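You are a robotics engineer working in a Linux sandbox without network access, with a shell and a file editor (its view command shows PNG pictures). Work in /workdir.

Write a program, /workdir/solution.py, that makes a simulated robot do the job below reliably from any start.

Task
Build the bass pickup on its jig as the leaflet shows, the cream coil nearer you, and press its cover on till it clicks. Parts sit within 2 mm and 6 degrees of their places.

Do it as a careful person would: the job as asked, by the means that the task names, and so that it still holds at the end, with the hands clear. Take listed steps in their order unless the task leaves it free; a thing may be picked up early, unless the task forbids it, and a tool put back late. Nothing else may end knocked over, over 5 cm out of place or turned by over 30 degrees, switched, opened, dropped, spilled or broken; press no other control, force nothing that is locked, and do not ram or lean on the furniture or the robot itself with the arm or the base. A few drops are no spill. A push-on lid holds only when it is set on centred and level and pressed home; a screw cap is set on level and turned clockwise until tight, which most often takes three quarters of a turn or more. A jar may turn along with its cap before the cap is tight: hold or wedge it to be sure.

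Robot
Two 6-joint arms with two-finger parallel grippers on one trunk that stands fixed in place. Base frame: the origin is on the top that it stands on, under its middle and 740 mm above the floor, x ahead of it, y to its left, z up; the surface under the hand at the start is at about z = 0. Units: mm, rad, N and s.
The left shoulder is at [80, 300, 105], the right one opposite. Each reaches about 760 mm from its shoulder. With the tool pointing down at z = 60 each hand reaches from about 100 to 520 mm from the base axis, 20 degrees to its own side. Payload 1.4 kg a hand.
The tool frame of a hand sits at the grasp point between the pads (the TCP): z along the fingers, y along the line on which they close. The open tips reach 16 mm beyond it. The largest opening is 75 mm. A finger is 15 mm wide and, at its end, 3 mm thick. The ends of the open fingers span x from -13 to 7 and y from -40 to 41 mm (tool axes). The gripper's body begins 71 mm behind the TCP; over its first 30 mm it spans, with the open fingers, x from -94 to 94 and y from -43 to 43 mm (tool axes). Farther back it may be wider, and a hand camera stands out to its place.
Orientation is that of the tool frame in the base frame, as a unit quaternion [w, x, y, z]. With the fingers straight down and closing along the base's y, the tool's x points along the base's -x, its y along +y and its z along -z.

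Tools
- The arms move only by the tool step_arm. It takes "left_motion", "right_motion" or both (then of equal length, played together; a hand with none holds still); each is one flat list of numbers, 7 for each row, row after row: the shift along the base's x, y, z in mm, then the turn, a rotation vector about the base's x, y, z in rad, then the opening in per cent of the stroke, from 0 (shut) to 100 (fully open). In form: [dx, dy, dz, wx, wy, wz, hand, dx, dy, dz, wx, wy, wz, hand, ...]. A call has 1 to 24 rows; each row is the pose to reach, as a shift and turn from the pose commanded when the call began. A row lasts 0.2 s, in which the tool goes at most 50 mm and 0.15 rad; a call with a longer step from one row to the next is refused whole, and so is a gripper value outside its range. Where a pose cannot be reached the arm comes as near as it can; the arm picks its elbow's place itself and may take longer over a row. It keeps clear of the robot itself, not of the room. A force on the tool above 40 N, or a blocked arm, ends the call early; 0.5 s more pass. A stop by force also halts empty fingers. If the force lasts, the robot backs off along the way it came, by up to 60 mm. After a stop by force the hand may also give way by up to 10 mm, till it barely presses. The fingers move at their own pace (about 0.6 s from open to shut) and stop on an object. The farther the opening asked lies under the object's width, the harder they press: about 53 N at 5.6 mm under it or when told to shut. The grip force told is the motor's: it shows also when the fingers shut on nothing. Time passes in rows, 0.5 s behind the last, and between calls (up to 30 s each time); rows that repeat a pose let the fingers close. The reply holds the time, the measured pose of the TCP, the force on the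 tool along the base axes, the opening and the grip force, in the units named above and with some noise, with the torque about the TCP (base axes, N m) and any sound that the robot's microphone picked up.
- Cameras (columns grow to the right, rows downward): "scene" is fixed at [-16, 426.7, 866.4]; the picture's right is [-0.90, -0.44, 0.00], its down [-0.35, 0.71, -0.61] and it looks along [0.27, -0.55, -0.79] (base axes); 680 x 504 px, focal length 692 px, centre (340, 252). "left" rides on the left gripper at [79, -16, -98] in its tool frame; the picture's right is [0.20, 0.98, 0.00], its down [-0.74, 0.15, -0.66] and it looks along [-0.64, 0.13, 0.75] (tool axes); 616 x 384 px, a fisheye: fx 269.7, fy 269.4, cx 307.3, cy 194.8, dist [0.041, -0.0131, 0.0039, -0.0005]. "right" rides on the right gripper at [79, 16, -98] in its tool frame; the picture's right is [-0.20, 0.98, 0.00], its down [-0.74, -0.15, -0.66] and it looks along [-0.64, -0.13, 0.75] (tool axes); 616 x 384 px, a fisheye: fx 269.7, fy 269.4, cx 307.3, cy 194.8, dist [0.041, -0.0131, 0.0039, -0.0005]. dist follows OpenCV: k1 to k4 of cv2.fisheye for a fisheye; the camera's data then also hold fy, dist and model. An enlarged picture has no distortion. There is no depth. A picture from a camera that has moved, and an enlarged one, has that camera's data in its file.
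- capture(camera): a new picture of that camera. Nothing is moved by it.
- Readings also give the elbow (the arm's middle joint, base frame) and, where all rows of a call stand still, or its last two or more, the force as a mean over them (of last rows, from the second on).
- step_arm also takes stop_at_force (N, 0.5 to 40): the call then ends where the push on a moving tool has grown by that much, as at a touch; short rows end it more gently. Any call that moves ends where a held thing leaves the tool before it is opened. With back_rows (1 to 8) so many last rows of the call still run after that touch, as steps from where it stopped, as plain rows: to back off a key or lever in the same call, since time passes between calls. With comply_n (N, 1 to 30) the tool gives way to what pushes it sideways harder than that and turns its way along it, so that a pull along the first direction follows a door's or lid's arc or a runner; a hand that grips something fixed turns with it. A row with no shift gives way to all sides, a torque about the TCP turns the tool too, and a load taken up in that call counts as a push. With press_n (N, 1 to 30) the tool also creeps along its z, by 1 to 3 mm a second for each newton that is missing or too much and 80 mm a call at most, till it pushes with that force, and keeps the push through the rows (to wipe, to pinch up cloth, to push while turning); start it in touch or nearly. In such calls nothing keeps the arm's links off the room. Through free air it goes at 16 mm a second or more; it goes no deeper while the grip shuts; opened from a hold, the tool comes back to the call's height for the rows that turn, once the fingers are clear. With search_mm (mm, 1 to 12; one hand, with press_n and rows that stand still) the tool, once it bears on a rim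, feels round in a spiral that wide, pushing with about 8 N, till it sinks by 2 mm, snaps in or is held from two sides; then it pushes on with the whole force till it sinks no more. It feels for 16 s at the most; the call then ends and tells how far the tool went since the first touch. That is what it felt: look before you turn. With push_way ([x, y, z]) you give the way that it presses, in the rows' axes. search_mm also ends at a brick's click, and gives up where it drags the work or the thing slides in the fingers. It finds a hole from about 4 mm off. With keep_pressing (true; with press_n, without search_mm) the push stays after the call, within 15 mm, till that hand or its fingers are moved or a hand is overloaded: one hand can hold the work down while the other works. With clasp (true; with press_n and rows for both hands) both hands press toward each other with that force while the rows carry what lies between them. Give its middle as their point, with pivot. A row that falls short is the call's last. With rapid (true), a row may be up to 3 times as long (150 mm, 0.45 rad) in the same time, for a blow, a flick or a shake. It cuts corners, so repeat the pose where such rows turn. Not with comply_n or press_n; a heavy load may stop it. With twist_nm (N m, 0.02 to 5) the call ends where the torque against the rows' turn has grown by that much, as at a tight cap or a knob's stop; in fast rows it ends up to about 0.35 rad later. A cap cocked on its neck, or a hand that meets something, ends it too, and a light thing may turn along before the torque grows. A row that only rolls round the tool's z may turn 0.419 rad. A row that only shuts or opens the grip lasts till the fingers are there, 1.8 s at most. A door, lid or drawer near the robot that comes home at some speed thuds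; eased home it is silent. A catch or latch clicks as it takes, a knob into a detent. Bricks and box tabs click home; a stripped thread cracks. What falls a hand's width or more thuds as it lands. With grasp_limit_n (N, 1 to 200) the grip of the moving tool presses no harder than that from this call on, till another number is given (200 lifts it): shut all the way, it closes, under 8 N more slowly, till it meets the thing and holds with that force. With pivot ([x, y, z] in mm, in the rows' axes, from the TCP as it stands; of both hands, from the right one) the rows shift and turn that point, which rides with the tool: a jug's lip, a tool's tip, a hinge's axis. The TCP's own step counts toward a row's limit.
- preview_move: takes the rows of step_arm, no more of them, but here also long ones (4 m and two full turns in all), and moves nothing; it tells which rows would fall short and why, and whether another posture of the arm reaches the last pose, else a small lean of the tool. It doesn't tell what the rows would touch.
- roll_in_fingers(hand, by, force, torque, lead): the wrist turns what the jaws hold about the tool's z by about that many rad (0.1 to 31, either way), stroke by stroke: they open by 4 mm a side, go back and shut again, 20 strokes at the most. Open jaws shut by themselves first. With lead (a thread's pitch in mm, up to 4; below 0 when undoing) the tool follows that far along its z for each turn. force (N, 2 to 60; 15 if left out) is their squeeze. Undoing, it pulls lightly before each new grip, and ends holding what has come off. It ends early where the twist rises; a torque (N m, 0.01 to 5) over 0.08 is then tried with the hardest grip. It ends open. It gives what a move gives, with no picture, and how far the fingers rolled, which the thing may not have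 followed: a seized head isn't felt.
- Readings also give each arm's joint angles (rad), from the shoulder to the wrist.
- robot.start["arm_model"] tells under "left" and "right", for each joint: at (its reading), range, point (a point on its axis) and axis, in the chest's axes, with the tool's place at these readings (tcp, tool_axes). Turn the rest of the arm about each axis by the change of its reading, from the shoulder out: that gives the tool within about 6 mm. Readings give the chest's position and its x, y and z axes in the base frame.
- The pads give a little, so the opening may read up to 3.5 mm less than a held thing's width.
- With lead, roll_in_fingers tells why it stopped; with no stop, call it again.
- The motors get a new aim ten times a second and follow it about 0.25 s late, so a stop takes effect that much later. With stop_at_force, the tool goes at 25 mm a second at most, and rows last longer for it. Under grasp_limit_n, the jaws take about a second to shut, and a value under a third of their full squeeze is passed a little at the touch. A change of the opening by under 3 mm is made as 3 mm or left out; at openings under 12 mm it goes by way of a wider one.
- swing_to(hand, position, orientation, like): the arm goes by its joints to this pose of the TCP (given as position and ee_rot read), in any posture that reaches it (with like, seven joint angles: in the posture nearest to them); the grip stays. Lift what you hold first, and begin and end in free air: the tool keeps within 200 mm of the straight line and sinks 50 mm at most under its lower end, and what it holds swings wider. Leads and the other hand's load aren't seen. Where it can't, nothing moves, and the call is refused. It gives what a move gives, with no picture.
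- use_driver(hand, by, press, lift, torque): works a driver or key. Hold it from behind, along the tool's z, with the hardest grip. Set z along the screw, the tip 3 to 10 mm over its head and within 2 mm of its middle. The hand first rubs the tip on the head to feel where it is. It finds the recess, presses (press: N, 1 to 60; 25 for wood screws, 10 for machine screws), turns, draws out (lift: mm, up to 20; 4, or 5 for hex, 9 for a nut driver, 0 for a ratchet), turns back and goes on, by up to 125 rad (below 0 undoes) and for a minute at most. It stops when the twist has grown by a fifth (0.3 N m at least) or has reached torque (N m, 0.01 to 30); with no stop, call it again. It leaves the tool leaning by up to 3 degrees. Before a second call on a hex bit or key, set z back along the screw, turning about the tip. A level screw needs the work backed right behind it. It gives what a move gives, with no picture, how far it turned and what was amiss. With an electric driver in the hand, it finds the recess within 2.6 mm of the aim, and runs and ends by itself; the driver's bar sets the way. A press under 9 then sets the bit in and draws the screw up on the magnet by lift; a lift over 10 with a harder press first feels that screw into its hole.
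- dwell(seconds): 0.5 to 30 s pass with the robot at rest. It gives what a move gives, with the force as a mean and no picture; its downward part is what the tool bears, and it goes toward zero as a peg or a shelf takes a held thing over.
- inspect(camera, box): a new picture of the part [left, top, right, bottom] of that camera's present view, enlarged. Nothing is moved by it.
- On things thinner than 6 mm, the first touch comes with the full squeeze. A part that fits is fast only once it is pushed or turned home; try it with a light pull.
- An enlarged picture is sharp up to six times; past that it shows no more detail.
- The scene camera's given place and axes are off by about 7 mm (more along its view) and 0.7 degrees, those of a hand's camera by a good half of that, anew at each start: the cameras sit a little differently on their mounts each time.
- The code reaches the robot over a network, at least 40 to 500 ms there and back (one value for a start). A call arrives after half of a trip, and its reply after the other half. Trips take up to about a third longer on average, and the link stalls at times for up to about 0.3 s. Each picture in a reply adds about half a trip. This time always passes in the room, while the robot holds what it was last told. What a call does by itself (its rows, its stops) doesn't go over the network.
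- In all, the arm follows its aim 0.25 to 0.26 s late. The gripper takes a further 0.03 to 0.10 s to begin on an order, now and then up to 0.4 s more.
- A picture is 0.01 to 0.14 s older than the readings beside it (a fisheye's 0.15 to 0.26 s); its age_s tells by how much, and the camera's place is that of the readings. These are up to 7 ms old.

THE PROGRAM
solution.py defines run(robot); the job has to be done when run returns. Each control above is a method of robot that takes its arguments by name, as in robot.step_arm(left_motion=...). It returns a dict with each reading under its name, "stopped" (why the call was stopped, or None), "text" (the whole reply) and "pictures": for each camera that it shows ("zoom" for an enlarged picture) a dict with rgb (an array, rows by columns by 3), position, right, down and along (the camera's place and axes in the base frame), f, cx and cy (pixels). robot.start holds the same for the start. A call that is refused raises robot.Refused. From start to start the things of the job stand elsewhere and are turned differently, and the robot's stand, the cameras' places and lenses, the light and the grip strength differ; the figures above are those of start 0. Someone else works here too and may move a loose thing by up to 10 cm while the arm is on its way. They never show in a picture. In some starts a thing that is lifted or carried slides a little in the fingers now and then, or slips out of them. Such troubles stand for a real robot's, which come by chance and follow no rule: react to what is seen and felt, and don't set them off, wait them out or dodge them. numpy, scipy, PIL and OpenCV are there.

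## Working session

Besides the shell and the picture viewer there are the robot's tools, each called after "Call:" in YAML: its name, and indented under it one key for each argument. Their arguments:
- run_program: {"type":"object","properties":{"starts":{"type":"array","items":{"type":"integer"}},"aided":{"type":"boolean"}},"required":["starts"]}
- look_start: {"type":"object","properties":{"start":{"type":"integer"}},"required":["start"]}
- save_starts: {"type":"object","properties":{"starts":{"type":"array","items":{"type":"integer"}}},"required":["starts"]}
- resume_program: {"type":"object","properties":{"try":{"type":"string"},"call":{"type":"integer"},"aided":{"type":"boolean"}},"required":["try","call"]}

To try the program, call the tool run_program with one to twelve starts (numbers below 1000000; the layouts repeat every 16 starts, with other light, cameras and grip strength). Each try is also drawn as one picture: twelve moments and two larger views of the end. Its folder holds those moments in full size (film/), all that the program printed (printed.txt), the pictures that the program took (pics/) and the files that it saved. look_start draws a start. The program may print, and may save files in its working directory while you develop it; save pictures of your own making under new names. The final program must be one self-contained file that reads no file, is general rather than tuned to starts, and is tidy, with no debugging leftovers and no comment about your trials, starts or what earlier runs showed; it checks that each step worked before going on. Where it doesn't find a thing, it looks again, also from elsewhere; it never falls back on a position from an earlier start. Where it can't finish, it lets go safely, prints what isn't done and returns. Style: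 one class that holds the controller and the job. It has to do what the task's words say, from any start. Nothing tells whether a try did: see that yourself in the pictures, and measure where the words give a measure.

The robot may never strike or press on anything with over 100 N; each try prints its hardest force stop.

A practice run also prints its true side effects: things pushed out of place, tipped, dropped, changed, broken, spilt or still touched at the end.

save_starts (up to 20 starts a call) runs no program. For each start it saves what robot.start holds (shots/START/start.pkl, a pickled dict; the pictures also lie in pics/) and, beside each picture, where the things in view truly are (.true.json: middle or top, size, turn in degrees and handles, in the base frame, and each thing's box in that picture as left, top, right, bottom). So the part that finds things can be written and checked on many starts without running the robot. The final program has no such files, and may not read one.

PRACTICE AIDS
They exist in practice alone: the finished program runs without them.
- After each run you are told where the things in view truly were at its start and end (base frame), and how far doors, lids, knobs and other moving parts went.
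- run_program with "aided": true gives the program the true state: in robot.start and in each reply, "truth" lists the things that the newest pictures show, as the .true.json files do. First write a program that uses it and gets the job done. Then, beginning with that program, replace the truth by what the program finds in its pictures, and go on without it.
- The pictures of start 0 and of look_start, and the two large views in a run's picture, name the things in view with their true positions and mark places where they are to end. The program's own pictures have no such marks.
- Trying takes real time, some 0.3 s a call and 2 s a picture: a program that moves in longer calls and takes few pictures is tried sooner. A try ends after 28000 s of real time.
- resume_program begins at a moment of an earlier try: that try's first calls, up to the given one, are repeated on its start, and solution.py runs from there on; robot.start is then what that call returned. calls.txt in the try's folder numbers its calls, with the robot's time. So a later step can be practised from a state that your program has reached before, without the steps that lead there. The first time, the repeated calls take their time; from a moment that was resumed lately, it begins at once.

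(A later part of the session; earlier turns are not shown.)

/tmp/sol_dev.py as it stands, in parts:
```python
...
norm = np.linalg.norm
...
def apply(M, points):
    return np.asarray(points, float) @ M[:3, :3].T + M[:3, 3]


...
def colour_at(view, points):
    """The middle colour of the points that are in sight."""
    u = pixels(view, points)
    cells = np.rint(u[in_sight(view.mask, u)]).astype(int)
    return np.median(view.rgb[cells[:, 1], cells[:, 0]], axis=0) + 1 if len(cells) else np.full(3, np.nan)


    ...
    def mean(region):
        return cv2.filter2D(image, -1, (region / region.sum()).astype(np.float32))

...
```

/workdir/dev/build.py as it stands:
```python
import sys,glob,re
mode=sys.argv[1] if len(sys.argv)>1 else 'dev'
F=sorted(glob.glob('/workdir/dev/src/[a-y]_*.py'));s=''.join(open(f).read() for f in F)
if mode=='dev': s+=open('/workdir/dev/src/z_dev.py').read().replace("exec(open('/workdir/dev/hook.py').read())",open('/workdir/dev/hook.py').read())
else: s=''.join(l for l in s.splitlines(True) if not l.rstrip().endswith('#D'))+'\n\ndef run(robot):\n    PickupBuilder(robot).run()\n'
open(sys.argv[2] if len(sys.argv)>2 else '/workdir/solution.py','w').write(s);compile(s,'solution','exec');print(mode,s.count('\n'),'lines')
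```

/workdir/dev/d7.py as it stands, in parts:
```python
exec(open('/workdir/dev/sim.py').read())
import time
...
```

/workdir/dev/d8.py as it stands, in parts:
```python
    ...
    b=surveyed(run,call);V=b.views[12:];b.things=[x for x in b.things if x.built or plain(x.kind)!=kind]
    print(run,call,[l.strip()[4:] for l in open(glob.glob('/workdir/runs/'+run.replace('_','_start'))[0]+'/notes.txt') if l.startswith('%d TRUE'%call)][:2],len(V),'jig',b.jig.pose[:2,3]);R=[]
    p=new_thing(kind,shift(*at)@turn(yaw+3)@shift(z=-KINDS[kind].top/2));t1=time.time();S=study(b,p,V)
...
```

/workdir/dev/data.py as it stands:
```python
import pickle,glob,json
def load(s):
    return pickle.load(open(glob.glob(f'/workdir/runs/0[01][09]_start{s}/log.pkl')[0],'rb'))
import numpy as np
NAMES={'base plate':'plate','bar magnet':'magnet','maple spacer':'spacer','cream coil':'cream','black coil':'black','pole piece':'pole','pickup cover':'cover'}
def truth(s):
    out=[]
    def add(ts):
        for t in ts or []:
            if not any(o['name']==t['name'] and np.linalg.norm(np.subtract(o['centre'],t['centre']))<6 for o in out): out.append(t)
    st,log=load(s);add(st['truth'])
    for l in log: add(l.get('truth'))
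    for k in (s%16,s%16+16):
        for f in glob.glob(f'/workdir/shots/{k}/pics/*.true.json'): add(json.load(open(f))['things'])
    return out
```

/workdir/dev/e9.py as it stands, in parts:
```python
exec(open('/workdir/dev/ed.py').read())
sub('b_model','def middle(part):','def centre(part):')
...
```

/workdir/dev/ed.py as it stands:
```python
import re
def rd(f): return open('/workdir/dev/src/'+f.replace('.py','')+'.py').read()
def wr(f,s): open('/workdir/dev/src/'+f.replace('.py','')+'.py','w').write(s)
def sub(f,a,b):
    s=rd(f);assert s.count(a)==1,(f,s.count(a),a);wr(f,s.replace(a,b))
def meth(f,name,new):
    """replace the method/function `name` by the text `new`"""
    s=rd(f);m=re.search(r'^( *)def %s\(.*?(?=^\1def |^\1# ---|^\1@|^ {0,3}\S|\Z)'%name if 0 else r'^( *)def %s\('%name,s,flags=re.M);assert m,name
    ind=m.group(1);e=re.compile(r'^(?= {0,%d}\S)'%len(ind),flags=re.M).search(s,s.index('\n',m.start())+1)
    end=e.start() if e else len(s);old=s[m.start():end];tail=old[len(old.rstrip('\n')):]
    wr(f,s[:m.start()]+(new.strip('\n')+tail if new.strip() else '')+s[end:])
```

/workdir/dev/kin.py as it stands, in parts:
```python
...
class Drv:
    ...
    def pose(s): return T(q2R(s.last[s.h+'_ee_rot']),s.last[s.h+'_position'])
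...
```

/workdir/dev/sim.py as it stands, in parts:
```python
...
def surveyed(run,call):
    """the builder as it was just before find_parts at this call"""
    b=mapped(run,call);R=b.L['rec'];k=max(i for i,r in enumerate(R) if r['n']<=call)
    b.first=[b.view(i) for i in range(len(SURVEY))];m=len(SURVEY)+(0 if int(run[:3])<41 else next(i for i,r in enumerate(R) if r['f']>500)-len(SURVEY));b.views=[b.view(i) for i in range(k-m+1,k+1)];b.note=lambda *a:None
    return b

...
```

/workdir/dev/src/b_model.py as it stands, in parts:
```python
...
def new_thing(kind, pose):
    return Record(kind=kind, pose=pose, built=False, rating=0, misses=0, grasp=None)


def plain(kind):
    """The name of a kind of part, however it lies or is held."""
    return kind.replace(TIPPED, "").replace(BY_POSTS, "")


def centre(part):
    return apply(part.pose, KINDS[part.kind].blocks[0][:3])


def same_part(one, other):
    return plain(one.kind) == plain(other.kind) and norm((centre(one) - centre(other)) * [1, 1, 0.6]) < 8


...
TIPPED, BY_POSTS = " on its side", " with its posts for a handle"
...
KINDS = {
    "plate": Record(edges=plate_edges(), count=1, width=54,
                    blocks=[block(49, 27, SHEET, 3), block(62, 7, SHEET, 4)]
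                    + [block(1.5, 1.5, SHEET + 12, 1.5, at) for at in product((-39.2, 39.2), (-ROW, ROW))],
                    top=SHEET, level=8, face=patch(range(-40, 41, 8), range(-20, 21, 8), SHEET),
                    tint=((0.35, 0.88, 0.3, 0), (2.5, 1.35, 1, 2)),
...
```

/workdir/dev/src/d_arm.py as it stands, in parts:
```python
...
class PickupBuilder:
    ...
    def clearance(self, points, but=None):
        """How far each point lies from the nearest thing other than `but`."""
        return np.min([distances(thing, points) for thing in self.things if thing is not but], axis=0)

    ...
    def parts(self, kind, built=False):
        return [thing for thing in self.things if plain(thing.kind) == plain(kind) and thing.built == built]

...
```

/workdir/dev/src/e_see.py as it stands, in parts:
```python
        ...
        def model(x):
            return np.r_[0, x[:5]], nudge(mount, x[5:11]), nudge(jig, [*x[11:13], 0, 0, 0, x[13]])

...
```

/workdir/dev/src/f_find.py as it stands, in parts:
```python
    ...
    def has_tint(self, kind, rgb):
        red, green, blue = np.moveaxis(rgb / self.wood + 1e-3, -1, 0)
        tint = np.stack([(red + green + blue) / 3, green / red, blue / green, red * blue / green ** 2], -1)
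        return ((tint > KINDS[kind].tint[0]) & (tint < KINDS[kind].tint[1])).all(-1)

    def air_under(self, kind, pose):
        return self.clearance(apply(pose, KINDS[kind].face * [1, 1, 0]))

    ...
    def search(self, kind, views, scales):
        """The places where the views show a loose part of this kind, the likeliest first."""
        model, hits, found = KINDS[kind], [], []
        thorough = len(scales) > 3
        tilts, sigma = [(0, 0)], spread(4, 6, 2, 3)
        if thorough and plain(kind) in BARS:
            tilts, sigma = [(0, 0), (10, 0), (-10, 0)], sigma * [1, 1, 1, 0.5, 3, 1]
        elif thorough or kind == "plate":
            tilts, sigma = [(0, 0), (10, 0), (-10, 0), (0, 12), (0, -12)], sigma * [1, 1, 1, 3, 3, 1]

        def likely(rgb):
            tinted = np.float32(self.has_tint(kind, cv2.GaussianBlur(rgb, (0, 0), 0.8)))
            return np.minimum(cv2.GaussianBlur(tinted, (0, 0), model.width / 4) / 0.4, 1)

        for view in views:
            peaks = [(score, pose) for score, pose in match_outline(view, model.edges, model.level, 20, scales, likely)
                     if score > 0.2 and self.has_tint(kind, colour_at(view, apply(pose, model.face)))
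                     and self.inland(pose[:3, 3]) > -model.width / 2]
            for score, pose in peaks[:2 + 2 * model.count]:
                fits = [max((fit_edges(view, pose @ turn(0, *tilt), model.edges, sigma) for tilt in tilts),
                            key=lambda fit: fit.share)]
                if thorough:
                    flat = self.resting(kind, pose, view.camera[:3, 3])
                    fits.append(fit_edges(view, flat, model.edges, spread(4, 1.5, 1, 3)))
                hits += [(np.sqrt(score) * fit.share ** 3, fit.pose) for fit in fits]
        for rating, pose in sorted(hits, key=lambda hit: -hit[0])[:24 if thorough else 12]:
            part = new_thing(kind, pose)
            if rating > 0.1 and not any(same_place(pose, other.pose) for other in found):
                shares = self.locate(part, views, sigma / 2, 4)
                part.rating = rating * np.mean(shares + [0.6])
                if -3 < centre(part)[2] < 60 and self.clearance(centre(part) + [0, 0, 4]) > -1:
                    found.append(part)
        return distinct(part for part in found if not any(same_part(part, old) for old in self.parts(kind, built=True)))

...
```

```bash
cd /workdir; python3 - <<'E'
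exec(open('/workdir/dev/ed.py').read())
sub('f_find','''[(0, 0), (10, 0), (-10, 0)], sigma''','''[(0, 0), (10, 0), (-10, 0), (22, 0), (-22, 0)], sigma''')
sub('f_find','''            tilts, sigma = [(0, 0), (10, 0), (-10, 0), (0, 12), (0, -12)], sigma * [1, 1, 1, 3, 3, 1]
''','''            tilts = [(0, 0), (10, 0), (-10, 0), (0, 12), (0, -12)] + [(0, 25), (0, -25)] * thorough
            sigma = sigma * [1, 1, 1, 3, 3, 1]
''')
sub('f_find','''> -model.width / 2]''','''> -model.width / 2 and norm((pose - self.shoulder)[:2, 3]) < 620]''')
sub('f_find','[:24 if thorough else 12]','[:40 if thorough else 12]')
sub('f_find','''                part.rating = rating * np.mean(shares + [0.6])
''','''                part.rating = rating * np.mean(shares + [0.6])
                part.dbg = (rating, shares, len(found))  #D
''')
E
cat > dev/d9.py <<'E'
# cache of candidates after drops
exec(open('/workdir/dev/sim.py').read())
import time,warnings,re;warnings.simplefilter('ignore')
C=[]
for d in sorted(glob.glob('/workdir/runs/03[78]_*')+glob.glob('/workdir/runs/041_*')):
    N=open(d+'/notes.txt').read().split('\n');run=os.path.basename(d).replace('start','');kind=None
    for l in N:
        m=re.match(r'(\d+) DROP ([a-z ]+?) \[',l)
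        if m: kind=plain(m.group(2))
        m=re.match(r'(\d+) TRUE ([a-z ]+?) \[',l)
        if m and kind and kind!='pole':
            T=[np.array(re.sub(r'[\[\]]',' ',x.split(kind)[1]).split(),float) for x in N if x.startswith(m.group(1)+' TRUE '+kind)]
            if T and max(t[2] for t in T)<80: C.append((run,int(m.group(1)),kind,T))
            kind=None
C.append(('041_38',337,'magnet',[np.array([385,-13,14,8,20,-70.])]))
half=int(sys.argv[1]);out=[]
for run,call,kind,T in C[half::2]:
    b=surveyed(run,call);t=time.time()
    b.first=Record(views=b.first,things=[new_thing(k,p) for k,p,_ in next(x for x in b.L['rec'] if len(x['things'])>8)['things']])
    b.things=[x for x in b.things if x.built or plain(x.kind)!=kind];F=[]
    for k in(kind,kind+TIPPED):
        if k in KINDS:
            for p in b.search(k,b.views,(0.96,1,1.05,1.1,1.16)):
                face=apply(p.pose,KINDS[k].face)
                now,before=(np.ma.median(np.ma.masked_invalid([colour_at(v,face) for v in V]),axis=0).filled(1) for V in(b.views,b.first.views))
                F.append(dict(kind=k,pose=p.pose,c=centre(p),rating=p.rating,dbg=p.dbg,diff=norm(np.log(now/before)),old=any(same_part(p,o) for o in b.first.things),tint=bool(b.has_tint(k,now)),air=b.air_under(k,p.pose),inside=b.clearance(face).min()))
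    out.append(dict(run=run,call=call,kind=kind,T=T,F=F,jig=b.jig.pose[:2,3],built=[centre(x) for x in b.parts(kind,True)]));print(run,call,kind,len(F),round(time.time()-t),flush=True)
pickle.dump(out,open(f'/workdir/dev/cands{half}.pkl','wb'))
E
python3 dev/d9.py 0 > /tmp/c0.txt 2>&1 & sleep 3; python3 dev/d9.py 1 > /tmp/c1.txt 2>&1; wait; tail -n 3 /tmp/c0.txt /tmp/c1.txt; wc -l /tmp/c?.txt
```

```text
Still running in the background as job /tmp/bash_jobs.1000/990177d9d7d1 (pid 13310).bash: 13319 Killed                     python3 dev/d9.py 1 > /tmp/c1.txt 2>&1
```

```bash
cat /tmp/c0.txt /tmp/c1.txt; free -m
```

```text
037_32 95 plate 9 9
037_32 214 magnet 38 15
037_33 169 magnet 41 15
037_33 394 cream coil 35 17
037_40 119 magnet 46 15
037_40 389 cream coil 39 20
037_42 123 magnet 38 15
037_42 498 black coil 34 19
037_45 119 magnet 44 16
037_45 257 spacer 47 18
038_33 237 magnet 34 41
038_33 400 spacer 46 16
038_34 84 plate 7 9
038_34 477 cream coil 47 19
038_38 201 spacer 50 16
038_38 366 black coil 33 20
038_41 313 cream coil 32 18
038_45 276 spacer 48 17
038_46 149 magnet 37 14
038_46 490 black coil 39 18
041_32 224 spacer 31 25
041_32 581 cream coil 30 30
041_38 550 spacer 32 27
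041_38 935 cream coil 32 29
041_45 201 spacer 31 26
041_45 526 black coil 28 29
041_46 262 spacer 45 27
037_32 169 magnet 35 14
037_33 113 magnet 38 16
037_33 328 black coil 32 18
037_38 88 plate 8 10
037_40 160 magnet 45 14
037_40 606 cover 5 8
037_42 168 magnet 39 15
037_42 564 cream coil 40 20
037_45 163 magnet 41 16
038_33 130 plate 14 10
038_33 352 spacer 54 34
               total        used        free      shared  buff/cache   available
Mem:            3984        3901          82          13          43          82
Swap:              0           0           0
```

```bash
cd /workdir; sleep 20; cat /tmp/c0.txt | tail -n 3; ls dev/cands*; pkill -f d9.py; sed -i 's/^    b=surveyed(run,call);t=time.time()/    b=None;import gc;gc.collect();b=surveyed(run,call);t=time.time()/' dev/d9.py; free -m
```

```text
041_45 201 spacer 31 26
041_45 526 black coil 28 29
041_46 262 spacer 45 27
               total        used        free      shared  buff/cache   available
Mem:            3984        2133        1952          13          46        1851
Swap:              0           0           0ls: cannot access 'dev/cands*': No such file or directory
```

```bash
cd /workdir; ls dev; cat /tmp/bash_jobs.1000/990177d9d7d1/stdout | tail -20; cat /tmp/bash_jobs.1000/990177d9d7d1/stderr | tail; ls -la dev/cands*; wc -l dev/src/*.py; ps aux | grep python | head
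```

```text
__pycache__
bord.py
build.py
bundle.py
cal1.pkl
cal1.py
cal17.pkl
cal2.py
cal3.py
cal4.pkl
d1.py
d2.py
d3.py
d4.py
d5.py
d6.py
d7.py
d8.py
d9.py
data.py
e1.py
e2.py
e3.py
e4.py
e5.py
e6.py
e7.py
e8.py
e9.py
ed.py
f1.py
f2.pkl
f2.py
fr.py
fr2.py
fr3.py
fr4.py
fr5.py
hook.py
hook_drop.py
hook_late.py
hook_plain.py
hook_truth.py
kin.py
laya.pkl
layb.pkl
m1.py
m2.pkl
m2.py
m3.py
maps.pkl
mastdata.pkl
n.sh
off.py
parts.py
plot.py
pr.py
pr2.py
pr3.py
pr4.py
pr5.py
pr6.py
pr7.py
pr8.py
pr9.py
s1.py
s2.py
s3.py
s4.py
servo.py
show.py
sim.py
src
src_v15
src_v16
src_v17
src_v18
src_v19
src_v20
src_v21
src_v22
survey_script.py
t1.py
t10.py
t11.py
t15.py
t2.pkl
t2.py
t3.py
t4.pkl
t4.py
t5.py
t6.pkl
t6.py
t7.py
t8.py
t9.py
tb.py
tf.py
th.py
tp.py
truth.pkl
tt.py
vis.py
==> /tmp/c0.txt <==
041_45 201 spacer 31 26
041_45 526 black coil 28 29
041_46 262 spacer 45 27

==> /tmp/c1.txt <==
037_45 163 magnet 41 16
038_33 130 plate 14 10
038_33 352 spacer 54 34
 27 /tmp/c0.txt
 11 /tmp/c1.txt
 38 total
bash: line 392: 13319 Killed                     python3 dev/d9.py 1 > /tmp/c1.txt 2>&1
   104 dev/src/a_head.py
   327 dev/src/b_model.py
   220 dev/src/c_vision.py
   324 dev/src/d_arm.py
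   160 dev/src/e_see.py
   267 dev/src/f_find.py
   124 dev/src/g_job.py
   460 dev/src/h_hand.py
    78 dev/src/z_dev.py
  2064 total
agent    13396  0.0  0.0   4320  2652 ?        S    11:46   0:00 grep pythonls: cannot access 'dev/cands*': No such file or directory
```

```bash
cd /workdir; cat dev/src/a_head.py dev/src/b_model.py dev/src/c_vision.py
```

```text
"""Builds the bass pickup on its jig with the right arm, guided by the hand camera.

Lengths are in mm and poses are 4 x 4 matrices. A part's frame lies in the middle of its
underside with x along it. The hand frame has the tool's axes and lies at the fingers' end.
"""
from functools import lru_cache
from itertools import product
from types import SimpleNamespace as Record

import cv2
import numpy as np
from scipy import fft
from scipy.optimize import least_squares
from scipy.spatial.transform import Rotation

cv2.setNumThreads(1)
norm = np.linalg.norm


# ---------------------------------------------------------------------------- geometry

def expm(vector):
    return cv2.Rodrigues(np.asarray(vector, float))[0]


def logm(R):
    sine = np.array([R[2, 1] - R[1, 2], R[0, 2] - R[2, 0], R[1, 0] - R[0, 1]]) / 2
    angle = np.arctan2(norm(sine), (np.trace(R) - 1) / 2)
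    if angle > 3.1:
        return cv2.Rodrigues(np.ascontiguousarray(R))[0].ravel()
    return sine / np.sinc(angle / np.pi)


def frame(R=np.eye(3), p=(0, 0, 0)):
    M = np.eye(4)
    M[:3, :3], M[:3, 3] = R, p
    return M


def shift(x=0.0, y=0.0, z=0.0):
    return frame(p=(x, y, z))


def turn(yaw=0.0, pitch=0.0, roll=0.0):
    """A rotation about z, the new y and the new x, in degrees."""
    a = np.radians([yaw, pitch, roll])
    return frame(expm([0, 0, a[0]]) @ expm([0, a[1], 0]) @ expm([a[2], 0, 0]))


def inv(M):
    return frame(M[:3, :3].T, -M[:3, :3].T @ M[:3, 3])


def apply(M, points):
    return np.asarray(points, float) @ M[:3, :3].T + M[:3, 3]


def nudge(M, d):
    """M moved by a shift and a rotation vector in its own axes."""
    return M @ frame(expm(d[3:]), d[:3])


def offset(A, B):
    """The nudge that takes A to B."""
    D = inv(A) @ B
    return np.r_[D[:3, 3], logm(D[:3, :3])]


def squared(axes):
    """The rotation nearest to three rounded axes."""
    U, _, V = np.linalg.svd(np.array(axes, float).T)
    return U @ V


def heading(M):
    return np.degrees(np.arctan2(M[1, 0], M[0, 0]))


def lean(M):
    return np.degrees(np.arccos(np.clip(M[2, 2], -1, 1)))


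def lies(M):
    return lean(M) > 45


def steepness(hand):
    """A cost for a hand that does not point straight down."""
    return ((180 - lean(hand)) / 16) ** 2


def same_place(A, B, slack=1):
    return norm(offset(A, B) * [1, 1, 1, 40, 40, 40]) < 6 * slack


def spread(xy, z, tilt, yaw):
    """Standard deviations of a pose from mm and degrees."""
    return np.r_[xy, xy, z, np.radians([tilt, tilt, yaw])]


def corners(x, y, low, high):
    return np.array(list(product((-x, x), (-y, y), (low, high))), float)


# ------------------------------------------------------------------------- edge models
# A row holds a point, the edge's direction, the normal of the wall at it, and its kind:
# a TOP edge shows from everywhere above, a FOOT edge only where its wall faces the camera.

TOP, FOOT = 0, 1
POLE_PLACES = (-28.5, -9.5, 9.5, 28.5)
ROW = 11.5
SHEET = 2.1
JIG = 18


def outline(points, normals, z, kind):
    zero = np.zeros(len(points))
    return np.c_[points, zero + z, -normals[:, 1], normals[:, 0], zero, normals, zero, zero + kind]


def ring(x, y, radius, z, count, kind=TOP):
    a = (np.arange(count) + 0.5) * 2 * np.pi / count
    normals = np.c_[np.cos(a), np.sin(a)]
    return outline(normals * radius + [x, y], normals, z, kind)


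def line(a, b, z, count, kind=TOP):
    along = np.subtract(b, a)
    points = a + np.outer((np.arange(count) + 0.5) / count, along)
    return outline(points, np.tile([along[1], -along[0]], (count, 1)) / norm(along), z, kind)


def rounded(x, y, radius, z, counts, kind=TOP):
    """A rectangle with round corners; counts are for a long side, a short side and a corner."""
    arcs = ring(0, 0, radius, z, 4 * counts[2], kind) if counts[2] else np.zeros((0, 10))
    arcs[:, :2] += np.sign(arcs[:, :2]) * [x - radius, y - radius]
    rows = [arcs]
    for s in (1, -1):
        rows.append(line((s * (radius - x), -s * y), (s * (x - radius), -s * y), z, counts[0], kind))
        if counts[1]:
            rows.append(line((s * x, s * (radius - y)), (s * x, s * (y - radius)), z, counts[1], kind))
    return np.vstack(rows)


def strut(a, b, count):
    """An edge of any direction."""
    along = np.subtract(b, a)
    points = a + np.outer(np.linspace(0.1, 0.9, count), along)
    return np.c_[points, np.tile(along / norm(along), (count, 1)), np.zeros((count, 4))]


def carried(M, edges):
    R = M[:3, :3].T
    return np.c_[apply(M, edges[:, :3]), edges[:, 3:6] @ R, edges[:, 6:9] @ R, edges[:, 9]]


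def jig_edges():
    screws = [ring(x, y, 3.97, JIG + 0.9, 16) for x in (-66, 66) for y in (-36, 36)]
    return np.vstack([rounded(74.75, 44.75, 4, JIG, (36, 22, 0))] + screws)


def plate_edges():
    rows = [rounded(49, 27.1, 3, SHEET, (30, 0, 2)), rounded(62, 7, 4, SHEET, (1, 0, 3))[:12]]
    for s in (1, -1):
        for a, b, count in (((49, -24), (49, -7.5), 6), ((49, 7.5), (49, 24), 6), ((49.5, -7), (58, -7), 4),
                            ((58, 7), (49.5, 7), 4), ((62, -3), (62, 3), 3)):
            rows.append(line(s * np.array(a), s * np.array(b), SHEET, count))
    top = np.vstack(rows)
    foot = top.copy()
    foot[:, 2], foot[:, 9] = 0, FOOT
    return np.vstack([top, foot, ring(-56, 0, 2.4, SHEET, 14), ring(56, 0, 2.4, SHEET, 14)])


def coil_edges():
    rims = [rounded(44.15, 11.05, 11.05, z, (24, 0, 6), kind) for z, kind in ((13, TOP), (11.5, FOOT), (0, FOOT))]
    return np.vstack(rims + [ring(x, 0, 4.95, 13, 20) for x in POLE_PLACES]
                     + [ring(x, 0, 1.7, 13, 12) for x in (-39.15, 39.15)])


def cover_edges():
    rims = [rounded(48, 26, 4, z, (30, 16, 3), kind) for z, kind in ((22, TOP), (0, FOOT))]
    return np.vstack(rims + [ring(x, y, 5.62, 22, 16) for x in POLE_PLACES for y in (-ROW, ROW)])


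def bar_edges(half_width, top):
    return np.vstack([rounded(34, half_width, 0.6, z, (20, 10, 0), kind) for z, kind in ((top, TOP), (0, FOOT))])


def tipped_coil_edges():
    """A coil that stands on the rims of its flanges."""
    outer, inner = (rounded(44.15, 11.05, 11.05, z, (20, 0, 3)) for z in (6.5, 5))
    face = np.vstack([outer[outer[:, 7] < 0]] + [ring(x, 0, 4.95, 6.5, 8) for x in POLE_PLACES])
    face[:, 9] = FOOT
    flange = np.vstack([outer[outer[:, 7] > 0], inner[inner[:, 7] > 0], face])
    flange[:, 6:9] = (0, 0, 1)
    half = np.vstack([carried(shift(z=11) @ turn(0, 0, 90), flange), line((43, -5), (43, 5), 14, 8)])
    return np.vstack([half, carried(turn(180), half)])


def pole_edges(eye):
    """A pole as it shows from this point of its own frame. Its mirroring shaft counts for little."""
    bearing = np.arctan2(eye[1], eye[0])
    half = np.arccos(min(4.75 / max(norm(eye[:2]), 1e-6), 1))
    sides = [4.75 * np.array([np.cos(a), np.sin(a)]) for a in (bearing - half, bearing + half)]
    faint, clear = [strut(np.r_[side, 0], np.r_[side, 24], 12) for side in sides], []
    for face, rim, in_view in ((24, 23.05, eye[2] > 24), (0, 0.95, eye[2] < 0)):
        near = ring(0, 0, 4.75, rim, 24)
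        (clear if in_view else faint).append(near[near[:, 6:8] @ eye[:2] > 0])
        if in_view:
            clear.append(ring(0, 0, 3.85, face, 24))
    faint = np.vstack(faint)
    faint[:, 6:9], faint[:, 9] = eye / norm(eye), FOOT
    return np.vstack([faint] + clear)


def finger_edges(gap):
    """The fingers' edges that the hand camera sees, in the hand frame."""
    inner, outer, knee, root, rear, heel, back = np.array([
        (5.43, -0.03, -1.96), (5.67, 2.77, -0.84), (5.93, 7.65, -29.06), (6.3, 26.72, -75.12),
        (-5.18, 0.08, -1.64), (-17.75, 0.09, -15.49), (-34.17, 1.2, -33.59)])
    fingers = []
    for side, least_gap in ((-1, 10), (1, 70)):
        rows = [strut(outer, knee, 16), strut(knee, knee + 0.75 * (root - knee), 14),
                strut(0.8 * inner + 0.2 * outer, 0.2 * inner + 0.8 * outer, 2)]
        if gap > least_gap:
            rows += [strut(inner, rear, 6), strut(rear, heel, 8), strut(heel, back, 12)]
        rows = np.vstack(rows)
        rows[:, 1] += gap / 2
        rows[:, [1, 4]] *= side
        fingers.append(rows)
    return np.vstack(fingers)


# ------------------------------------------------------------------------------ solids
# A block is an upright box with rounded sides: its middle, its half sizes and the radius.

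def block(x, y, top, radius=0.0, at=(0, 0)):
    return [*at, top / 2, x, y, top / 2, radius]


BARS = ("magnet", "spacer")


def new_thing(kind, pose):
    return Record(kind=kind, pose=pose, built=False, rating=0, misses=0, grasp=None)


def plain(kind):
    """The name of a kind of part, however it lies or is held."""
    return kind.replace(TIPPED, "").replace(BY_POSTS, "")


def centre(part):
    return apply(part.pose, KINDS[part.kind].blocks[0][:3])


def same_part(one, other):
    return plain(one.kind) == plain(other.kind) and norm((centre(one) - centre(other)) * [1, 1, 0.6]) < 8


def distinct(parts):
    """The likeliest find at each place, the best first."""
    parts = sorted(parts, key=lambda part: -part.rating)
    return [part for k, part in enumerate(parts) if not any(same_part(part, other) for other in parts[:k])]


def span(part, grasp):
    """How wide a part is between fingers that hold it in this way."""
    kind, axis = KINDS[part.kind], np.abs(grasp[1, :3]).argmax()
    return kind.width if axis == 1 else 2 * kind.blocks[0][3 + axis]


def distances(thing, points):
    """How far each point lies outside a thing; negative inside."""
    blocks = np.array(KINDS[thing.kind].blocks)
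    over = np.abs(apply(inv(thing.pose), points)[..., None, :] - blocks[:, :3]) - blocks[:, 3:6]
    flat = over[..., :2] + blocks[:, 6:]
    flat = norm(np.maximum(flat, 0), axis=-1) + np.minimum(flat.max(-1), 0) - blocks[:, 6]
    return np.maximum(flat, over[..., 2]).min(-1)


def hidden_by(thing, eye, points):
    """Which points a thing hides from the eye, or nearly so."""
    rays = (eye - points) / norm(eye - points, axis=1, keepdims=True)
    samples = points[:, None] + rays[:, None] * np.arange(2, 80, 2.5)[:, None]
    return (distances(thing, samples + [0, 0, 0.6]) < 0.6).any(1)


# The height, the span in x and the thickness of a finger, from its end upward.
FINGER = np.array([(0, -5.5, 5.8, 2.8), (-29, -30, 6, 7.7), (-56, -60, 6.3, 19), (-70, -97, 7, 27), (-82, -97, 8, 28)])


def hand_bodies(gap):
    """Convex pieces of the hand that may show in its camera."""
    bodies = [np.array(list(product((-92, 9), (-45, 45), (-75, -100))), float)]
    for side in (-1, 1):
        cuts = [[(x, side * (gap / 2 + y), z) for x in (rear, front) for y in (0, thick)]
                for z, rear, front, thick in FINGER]
        bodies += [np.array(a + b) for a, b in zip(cuts, cuts[1:])]
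    return bodies


@lru_cache
def hand_cloud(gap):
    """Points on the fingers, the gripper's body, the camera and the wrist."""
    points = []
    for z in np.r_[0:-12:-3, -12:-45:-6, -45:-71:-12.5]:
        rear, front, thick = (np.interp(-z, -FINGER[:, 0], FINGER[:, k]) for k in (1, 2, 3))
        xs = np.linspace(rear, front, int((front - rear) / (4 - z / 8)) + 2)
        points += [(x, side * (gap / 2 + y), z) for x in xs for y in (0, thick) for side in (-1, 1)]
    points += product(np.linspace(-97, 8, 6), np.linspace(-44, 44, 5), (-78, -117))
    points += product((70, 86, 102), (0, 16, 32), (-101, -133))
    points += product((-80, -44, -8), (-36, 36), (-170, -230))
    return np.array(points)


def beads(a, b, radius, count=8):
    """A capsule as a row of spheres."""
    return np.c_[np.linspace(a, b, count), np.full(count, radius)]


# What the robot keeps apart: its right shoulder and its trunk, and its hand with the fingers shut.
BODY = np.vstack([beads((68, -377, 49), (68, -223, 49), 22, 16), beads((60, -300, 96), (60, -300, 158), 56),
                  beads((0, 0, 0), (0, 0, 34), 41), beads((-4, 0, 86), (-92, 0, 257), 25, 16)])
HAND = np.vstack([beads((-2, -2, -21), (-85, 16, -91), 26), beads((-2, 2, -21), (-85, -16, -91), 26),
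                  beads((-52, 0, -107), (-16, 0, -107), 53), beads((95, 19, -83), (94, 35, -113), 0)])


def crowding(hand, gap):
    """A cost for a hand that the robot may not let so near its body."""
    points = apply(hand, HAND[:, :3] + np.outer(np.repeat([1, -1, 0, 0], 8), [0, gap / 2, 0]))
    room = norm(points[:, None] - BODY[:, :3], axis=2) - HAND[:, 3:] - BODY[:, 3]
    return max(15 - room.min(), 0) ** 2 / 5


def lifted(hand, height):
    """A pose this much above another; it lies aslant, along the fingers' faces, where the robot's body overhangs."""
    ways = [slope * np.cross(hand[:3, 1], (0, 0, 1)) + (0, 0, 1) for slope in (0, -0.5, 0.5, -1, 1, -1.5, 1.5)]
    way = min(ways, key=lambda way: 10 * norm(way) + sum(crowding(shift(*h * way) @ hand, 25) for h in (12, 24, 36)))
    return shift(*height * way) @ hand


# ------------------------------------------------------------------------------- parts
# top: the height of its upper face. level: where that face is looked for. face: points on it.
# tint: bounds of its brightness, green to red, blue to green and purple to green, against the jig's wood.
# grip: the height that the fingers' end goes down to. band: how far under and over that they may end.
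# holds: where along it the fingers may take it, and at what cost. squeeze: the grip's force in N.
# lead: how far above its seat it meets what guides it. caught: under which height it is in that guide.
# drop: from how high it may be let go. proud: how high it may be felt to stand when it is home.

DARK = ((0.12, 1.1, 1.22, 0.98), (0.95, 1.5, 1.75, 2))
PALE = ((0.7, 1.05, 0.95, 0), (2, 1.35, 1.27, 2))
COPPER = ((0.3, 0.4, 0.3, 0), (2.5, 1.25, 1.25, 2))
TIPPED, BY_POSTS = " on its side", " with its posts for a handle"


def patch(xs, ys, z):
    return np.array(list(product(xs, ys, [z])), float)


def near_middle(leeway):
    return [(along, (along / leeway) ** 2) for along in range(-27, 28, 9)]


def variant(kind, **changes):
    return Record(**{**vars(kind), **changes})


def bar(width, top, grip, count, tint):
    return Record(edges=bar_edges(width / 2, top), blocks=[block(34, width / 2, top)], count=count, width=width,
                  top=top, level=15 + top, face=patch(range(-28, 29, 4), [0], top), tint=tint, grip=grip,
                  band=(0.6, 1.1), holds=near_middle(12), squeeze=35, lead=2, caught=0.8, drop=0.4, proud=1)


def coil(grip, band, tint):
    return Record(edges=coil_edges(), blocks=[block(44.1, 11, 13, 11)], count=1, width=22,
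                  top=13, level=13, face=patch(range(-36, 37, 6), (-8, 8), 13), tint=tint,
                  grip=grip, band=band, holds=near_middle(12), squeeze=35, lead=6, caught=4.9, drop=4.2, proud=1.2)


def tipped_coil():
    return Record(edges=tipped_coil_edges(), blocks=[block(44.1, 6.5, 22)], count=1, width=13,
                  top=22, level=22, face=patch(range(-30, 31, 5), (-2, 2), 21.5), tint=COPPER,
                  grip=14, band=(2, 2), holds=near_middle(12), squeeze=35)


# The rests on the parts' mat: their half length, and where they lie along it and across it.
RESTS = ((20.5, (-148, -88), 22.5), (10.5, (-142, -93), -43), (7, (-24, 24), 12.5), (7, (-24, 24), 46.5))

KINDS = {
    "plate": Record(edges=plate_edges(), count=1, width=54,
                    blocks=[block(49, 27, SHEET, 3), block(62, 7, SHEET, 4)]
                    + [block(1.5, 1.5, SHEET + 12, 1.5, at) for at in product((-39.2, 39.2), (-ROW, ROW))],
                    top=SHEET, level=8, face=patch(range(-40, 41, 8), range(-20, 21, 8), SHEET),
                    tint=((0.35, 0.88, 0.3, 0), (2.5, 1.35, 1, 2)),
                    grip=-0.8, band=(1.7, 1), holds=near_middle(8), squeeze=45, lead=6, caught=3.8, drop=3, proud=1.2),
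    "cover": Record(edges=cover_edges(), blocks=[block(48, 26, 22, 4)], count=1, width=52,
                    top=22, level=22, face=patch(range(-40, 41, 8), (-21, 0, 21), 22), tint=DARK,
                    grip=9, band=(2.5, 2.5), holds=near_middle(12), squeeze=25, lead=21, caught=8, drop=6),
    "black coil": coil(5, (1.5, 2), DARK),
    "cream coil": coil(10, (0.9, 0.8), ((0.9, 1.08, 1.02, 0), (2.3, 1.42, 1.6, 2))),
    "magnet": bar(12, 6, 1.8, 1, DARK),
    "spacer": bar(5, 6, 1.8, 2, PALE),
    "black coil" + TIPPED: tipped_coil(),
    "cream coil" + TIPPED: tipped_coil(),
    "magnet" + TIPPED: bar(6, 12, 7.2, 1, DARK),
    "spacer" + TIPPED: bar(6, 5, 1.5, 2, PALE),
    "pole": Record(blocks=[block(4.75, 4.75, 24, 4.75)], count=8, width=9.5,
                   top=24, face=np.linspace((0, 0, 6), (0, 0, 22), 5),
                   grip=16, band=(2, 1.6), squeeze=30, lead=19, caught=15.5, drop=13, proud=1.5),
    "jig": Record(edges=jig_edges(), face=patch(range(-70, 71, 5), (-42, -38, 38, 42), JIG),
                  blocks=[block(75, 45, JIG, 4)] + [block(2, 2, JIG + 6, 2, (x, 0)) for x in (-56, 56)]),
    "mat": Record(edges=rounded(190, 62, 2, 8, (60, 24, 0)),
                  blocks=[block(190, 62, 8), block(64, 39.5, 15, 0, (126, 6))]
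                  + [block(3.3, half, 15, 0, (x, y)) for half, xs, y in RESTS for x in xs]),
    "bench": Record(blocks=[block(2000, 2000, 50)]),
    "trunk": Record(blocks=[block(66, 66, 50, 66), block(52, 52, 112, 52)]
                    + [block(38, 38, top, 38, (x, 0)) for x, top in ((-20, 150), (-50, 200), (-80, 260), (-120, 900))]),
    "shoulder": Record(blocks=[block(45, 45, 130, 30), block(36, 98, 6)]),
}
KINDS["plate" + BY_POSTS] = variant(KINDS["plate"], width=2 * ROW + 3, top=SHEET + 12, grip=6, band=(1.8, 2),
                                    holds=[(-39.2, 0), (39.2, 0)])

# The leaflet's steps: a part, what it goes on and its place there. The jig's y points away from the robot.
STEPS = [("plate", "jig", shift(z=JIG)), ("magnet", "plate", shift(z=SHEET)),
         *[("spacer", "plate", shift(0, y, SHEET)) for y in (19.5, -19.5)],
         ("black coil", "plate", shift(0, ROW, SHEET + 6)), ("cream coil", "plate", shift(0, -ROW, SHEET + 6)),
         *[("pole", coil, shift(x, 0, -6)) for coil in ("black coil", "cream coil") for x in POLE_PLACES],
         ("cover", "plate", shift(z=SHEET))]


# ------------------------------------------------------------------------------ vision

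def make_view(picture):
    """A picture made ready for measuring; its camera is where the robot reads it."""
    camera = frame(squared([picture["right"], picture["down"], picture["along"]]), picture["position"])
    return Record(rgb=cv2.GaussianBlur(picture["rgb"].astype(np.float32), (0, 0), 0.6), f=picture["f"],
                  centre=np.array([picture["cx"], picture["cy"]]) - 0.5, camera=camera,
                  mask=np.zeros(picture["rgb"].shape[:2], np.uint8))


def project(view, points):
    """Pixels of points that are given in the camera's frame."""
    return view.f * points[..., :2] / np.maximum(points[..., 2:], 1) + view.centre


def pixels(view, points):
    return project(view, apply(inv(view.camera), points))


def on_plane(view, pixel, z):
    ray = np.r_[(pixel - view.centre) / view.f, 1] @ view.camera[:3, :3].T
    return view.camera[:3, 3] + ray * (z - view.camera[2, 3]) / min(ray[2], -0.05)


def masked(view, bodies, margin=3):
    """The view's mask with the outlines of these convex bodies added."""
    mask = view.mask.copy()
    for body in bodies:
        hull = cv2.convexHull(np.rint(np.clip(pixels(view, body), -3000, 3000)).astype(np.int32))
        cv2.fillConvexPoly(mask, hull, 1)
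        cv2.polylines(mask, [hull], True, 1, 2 * margin)
    return mask


def in_sight(mask, u):
    size = np.array(mask.shape[::-1])
    cell = np.clip(np.rint(u), 0, size - 1).astype(int)
    return ((u > 3) & (u < size - 4)).all(-1) & (mask[cell[..., 1], cell[..., 0]] == 0)


def visible_edges(view, pose, edges, mask):
    """The model's points that the camera sees: rows, camera coordinates, pixels, image normals."""
    seen = inv(view.camera) @ pose
    X = apply(seen, edges[:, :3])
    u = project(view, X)
    along = project(view, X + 0.05 * edges[:, 3:6] @ seen[:3, :3].T) - u
    along /= norm(along, axis=1, keepdims=True) + 1e-12
    eye = inv(seen)[:3, 3] - edges[:, :3]
    facing = (eye * edges[:, 6:9]).sum(1) / norm(eye, axis=1)
    ok = in_sight(mask, u) & ((edges[:, 9] == TOP) | (facing > 0.15))
    return edges[ok], X[ok], u[ok], np.c_[along[:, 1], -along[:, 0]][ok]


def nearest_edges(view, u, normals, reach):
    """How far along its normal each pixel lies from the likeliest edge, and a weight for it."""
    steps = np.arange(-np.ceil(2.5 * reach + 2), np.ceil(2.5 * reach + 2) + 0.01, 0.5)
    along = np.c_[-normals[:, 1], normals[:, 0]]
    profile = 0
    for side in (-1.5, 0, 1.5):
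        xy = (u[:, None] + side * along[:, None] + steps[None, :, None] * normals[:, None]).astype(np.float32)
        profile = profile + cv2.remap(view.rgb, xy[..., 0], xy[..., 1], cv2.INTER_CUBIC,
                                      borderMode=cv2.BORDER_REPLICATE) / 3
    slope = norm(profile[:, 2:] - profile[:, :-2], axis=2)
    contrast = slope[:, 1:-1] * 8 / np.sqrt(np.maximum(profile[:, 2:-2].mean(2), 0) + 6)
    peak = (slope[:, 1:-1] >= slope[:, :-2]) & (slope[:, 1:-1] > slope[:, 2:]) & (contrast > 2)
    steps = steps[2:-2]
    score = peak * np.sqrt(np.minimum(contrast, 25)) * np.exp(-0.5 * (steps / (1.3 * reach)) ** 2)
    best, rows = score.argmax(1), np.arange(len(u))
    a, b, c = (slope[rows, best + k] for k in range(3))
    gap = steps[best] + 0.25 * np.clip((a - c) / np.minimum(a - 2 * b + c, -1e-6), -1, 1)
    return gap, peak[rows, best] * contrast[rows, best] / (contrast[rows, best] + 4)


def fit_edges(view, pose, edges, sigma, mask=None, reach=4, mean=None):
    """Moves a model onto the picture's edges, held near `mean` by the deviations `sigma`.

    The result tells the pose, the share of the visible model that lies on edges, the number of
    visible points, and the information that the picture gave about the pose.
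    """
    mask = view.mask if mask is None else mask
    mean = pose if mean is None else mean
    prior = np.diag(1 / sigma ** 2)
    for scale in [s for s in (12, 9, 6, 4, 3, 2, 1.5, 1, 1, 0.8) if s <= reach]:
        model, X, u, normals = visible_edges(view, pose, edges, mask)
        if len(u) < 8:
            return Record(pose=pose, share=0.0, count=0, information=prior * 0)
        gap, weight = nearest_edges(view, u, normals, scale)
        pull = np.c_[normals, -(normals * X[:, :2]).sum(1) / X[:, 2]] * view.f / X[:, 2:]
        pull = pull @ view.camera[:3, :3].T @ pose[:3, :3]
        J = np.c_[pull, np.cross(model[:, :3], pull)]
        home, step = offset(pose, mean), np.zeros(6)
        for _ in range(4):
            w = weight / (1 + ((gap - J @ step) / (0.6 * scale)) ** 2) ** 2 / scale ** 2
            information = (J.T * w) @ J
            step = np.linalg.solve(information + prior, (J.T * w) @ gap + prior @ home)
        pose = nudge(pose, step)
    share = np.average((weight > 0) & (np.abs(gap - J @ step) < 1), weights=1 - 0.75 * model[:, 9])
    return Record(pose=pose, share=share, count=len(u), information=information)


def directions(rgb, blur):
    """Edge directions as complex numbers of twice the normal's angle; strong edges reach 1."""
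    tone = np.sqrt(rgb + 6) * 16
    detail = cv2.GaussianBlur(tone, (0, 0), 0.7) - 0.9 * cv2.GaussianBlur(tone, (0, 0), 2.5)
    slope = (cv2.Sobel(detail, -1, 1, 0) + 1j * cv2.Sobel(detail, -1, 0, 1)) / 8
    field = (slope ** 2).sum(2)
    field /= np.abs(field) + 4
    return cv2.GaussianBlur(field.real.copy(), (0, 0), blur) + 1j * cv2.GaussianBlur(field.imag.copy(), (0, 0), blur)


def slide_onto(view, pose, edges, mask, radius, scales=(1,)):
    """The pose, moved across the line of sight by up to `radius` pixels, that best meets edges."""
    field = directions(view.rgb, 1.5) * (mask == 0)
    grid = np.arange(-radius, radius + 1, 2)
    moves = np.array(list(product(grid, grid)))
    eye, options = view.camera[:3, 3], []
    for scale in scales:
        near = frame(pose[:3, :3], eye + (pose[:3, 3] - eye) / scale)
        _, _, u, normals = visible_edges(view, near, edges, mask)
        if len(u) < 8:
            continue
        cells = np.clip(np.rint(u).astype(int) + moves[:, None], 0, np.array(mask.shape[::-1]) - 1)
        score = (field[cells[..., 1], cells[..., 0]] @ (normals[:, 0] - 1j * normals[:, 1]) ** 2).real / len(u)
        depth = apply(inv(view.camera), near[:3, 3])[2]
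        options.append((score.max(), shift(*view.camera[:3, :2] @ moves[score.argmax()] * depth / view.f) @ near))
    return max(options, key=lambda option: option[0])[1] if options else pose


def fit_around(view, pose, edges, sigma, reach):
    """Fits a model where it is expected and, if that leaves doubt, a little way around."""
    fit = fit_edges(view, pose, edges, sigma, reach=reach)
    if fit.share < 0.8:
        other = fit_edges(view, slide_onto(view, pose, edges, view.mask, 30), edges, sigma, reach=3)
        fit = other if other.share > fit.share + 0.05 else fit
    return fit


def plan_view(view, z, size=480):
    """The view as a map of the level z at 1 mm a pixel: its corner, its tones, where it is valid."""
    ahead = on_plane(view, view.centre - [0, 0.2 * view.f], z)
    corner = np.r_[ahead[:2] - size / 2, z]
    grid = np.stack(np.meshgrid(np.arange(size), np.arange(size), [0]), -1)[:, :, 0] + corner
    u = pixels(view, grid).astype(np.float32)
    density = view.f / norm(ahead - view.camera[:3, 3])
    rgb = cv2.GaussianBlur(view.rgb, (0, 0), 0.4 * density) if density > 1.6 else view.rgb
    plan = cv2.remap(rgb, u[..., 0], u[..., 1], cv2.INTER_LINEAR, borderMode=cv2.BORDER_REPLICATE)
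    return corner, plan, in_sight(view.mask, u)


def match_outline(view, edges, z, count, scales, likely=lambda rgb: 1):
    """The best level poses, with their scores, of a part whose top edges lie near the level z.

    `likely` tells from the colours where its middle can be.
    """
    top = edges[edges[:, 9] == TOP]
    corner, plan, valid = plan_view(view, z)
    spectrum = fft.fft2(directions(plan, 1.6) * valid)
    best, choice = np.zeros(valid.shape), np.zeros(valid.shape, int)
    trials = list(product(range(0, 180, 5), scales))
    for k, (yaw, scale) in enumerate(trials):
        spin = np.exp(1j * np.radians(yaw))
        points = (top[:, 0] + 1j * top[:, 1]) * spin * scale
        stencil = np.zeros(valid.shape, np.complex64)
        np.add.at(stencil, (np.rint(points.imag).astype(int), np.rint(points.real).astype(int)),
                  ((top[:, 6] + 1j * top[:, 7]) * spin) ** 2 / len(top))
        score = fft.ifft2(spectrum * fft.fft2(stencil).conj()).real
        choice[score > best] = k
        best = np.maximum(best, score)
    best *= likely(plan)
    found, eye = [], view.camera[:3, 3]
    for _ in range(count):
        row, column = np.unravel_index(best.argmax(), best.shape)
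        yaw, scale = trials[choice[row, column]]
        middle = eye + (corner + [column, row, 0] - eye) / scale
        found.append((best[row, column], shift(*middle) @ turn(yaw) @ shift(z=-np.median(top[:, 2]))))
        cv2.circle(best, (int(column), int(row)), 14, 0, -1)
    return found


def weight_of(information, floor):
    """A matrix that whitens a pose's misfit, which is never trusted beyond the deviations `floor`."""
    variance = np.linalg.inv(information + np.eye(6) * 1e-3) + np.diag(floor ** 2)
    return np.linalg.cholesky(np.linalg.inv(variance)).T


def colour_at(view, points):
    """The middle colour of the points that are in sight."""
    u = pixels(view, points)
    cells = np.rint(u[in_sight(view.mask, u)]).astype(int)
    return np.median(view.rgb[cells[:, 1], cells[:, 0]], axis=0) + 1 if len(cells) else np.full(3, np.nan)


def overhead(views, grid, feature):
    """A feature of the colours at a grid of points, from the views that look down on them most steeply."""
    total, weight = np.zeros(grid.shape[:2]), np.full(grid.shape[:2], 1e-3)
    for view in views:
        X = apply(inv(view.camera), grid)
        u = project(view, X).astype(np.float32)
        seen = cv2.GaussianBlur(cv2.erode(in_sight(view.mask, u).astype(np.float32), np.ones((9, 9))), (0, 0), 2)
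        w = seen * ((view.camera[2, 3] - grid[..., 2]) / norm(X, axis=2)) ** 5
        total += w * cv2.remap(feature(view.rgb), u[..., 0], u[..., 1], cv2.INTER_LINEAR)
        weight += w
    return (total / weight).astype(np.float32), np.minimum(10 * weight, 1)


def stands_out(image, yaw, half):
    """How much brighter than all its sides a pole's end, or a stripe of this half length, is at each pixel."""
    x, y = np.meshgrid(np.arange(-22, 23), np.arange(-22, 23))
    along, across = x * np.cos(yaw) + y * np.sin(yaw), y * np.cos(yaw) - x * np.sin(yaw)
    beyond = np.abs(along) - half
    gap = np.hypot(np.maximum(beyond, 0), across)

    def mean(region):
        return cv2.filter2D(image, -1, (region / region.sum()).astype(np.float32))

    ends = beyond > np.abs(across)
    sides = (ends & (along > 0), ends & (along < 0), ~ends & (across >= 0), ~ends & (across <= 0))
    around = np.array([mean(side & (gap > 6.5) & (gap < 9.5)) for side in sides])
    inside = np.minimum(mean((gap < 3.2) & (along >= 0)), mean((gap < 3.2) & (along <= 0)))
    return inside - (around.max(0) + around.mean(0)) / 2
```

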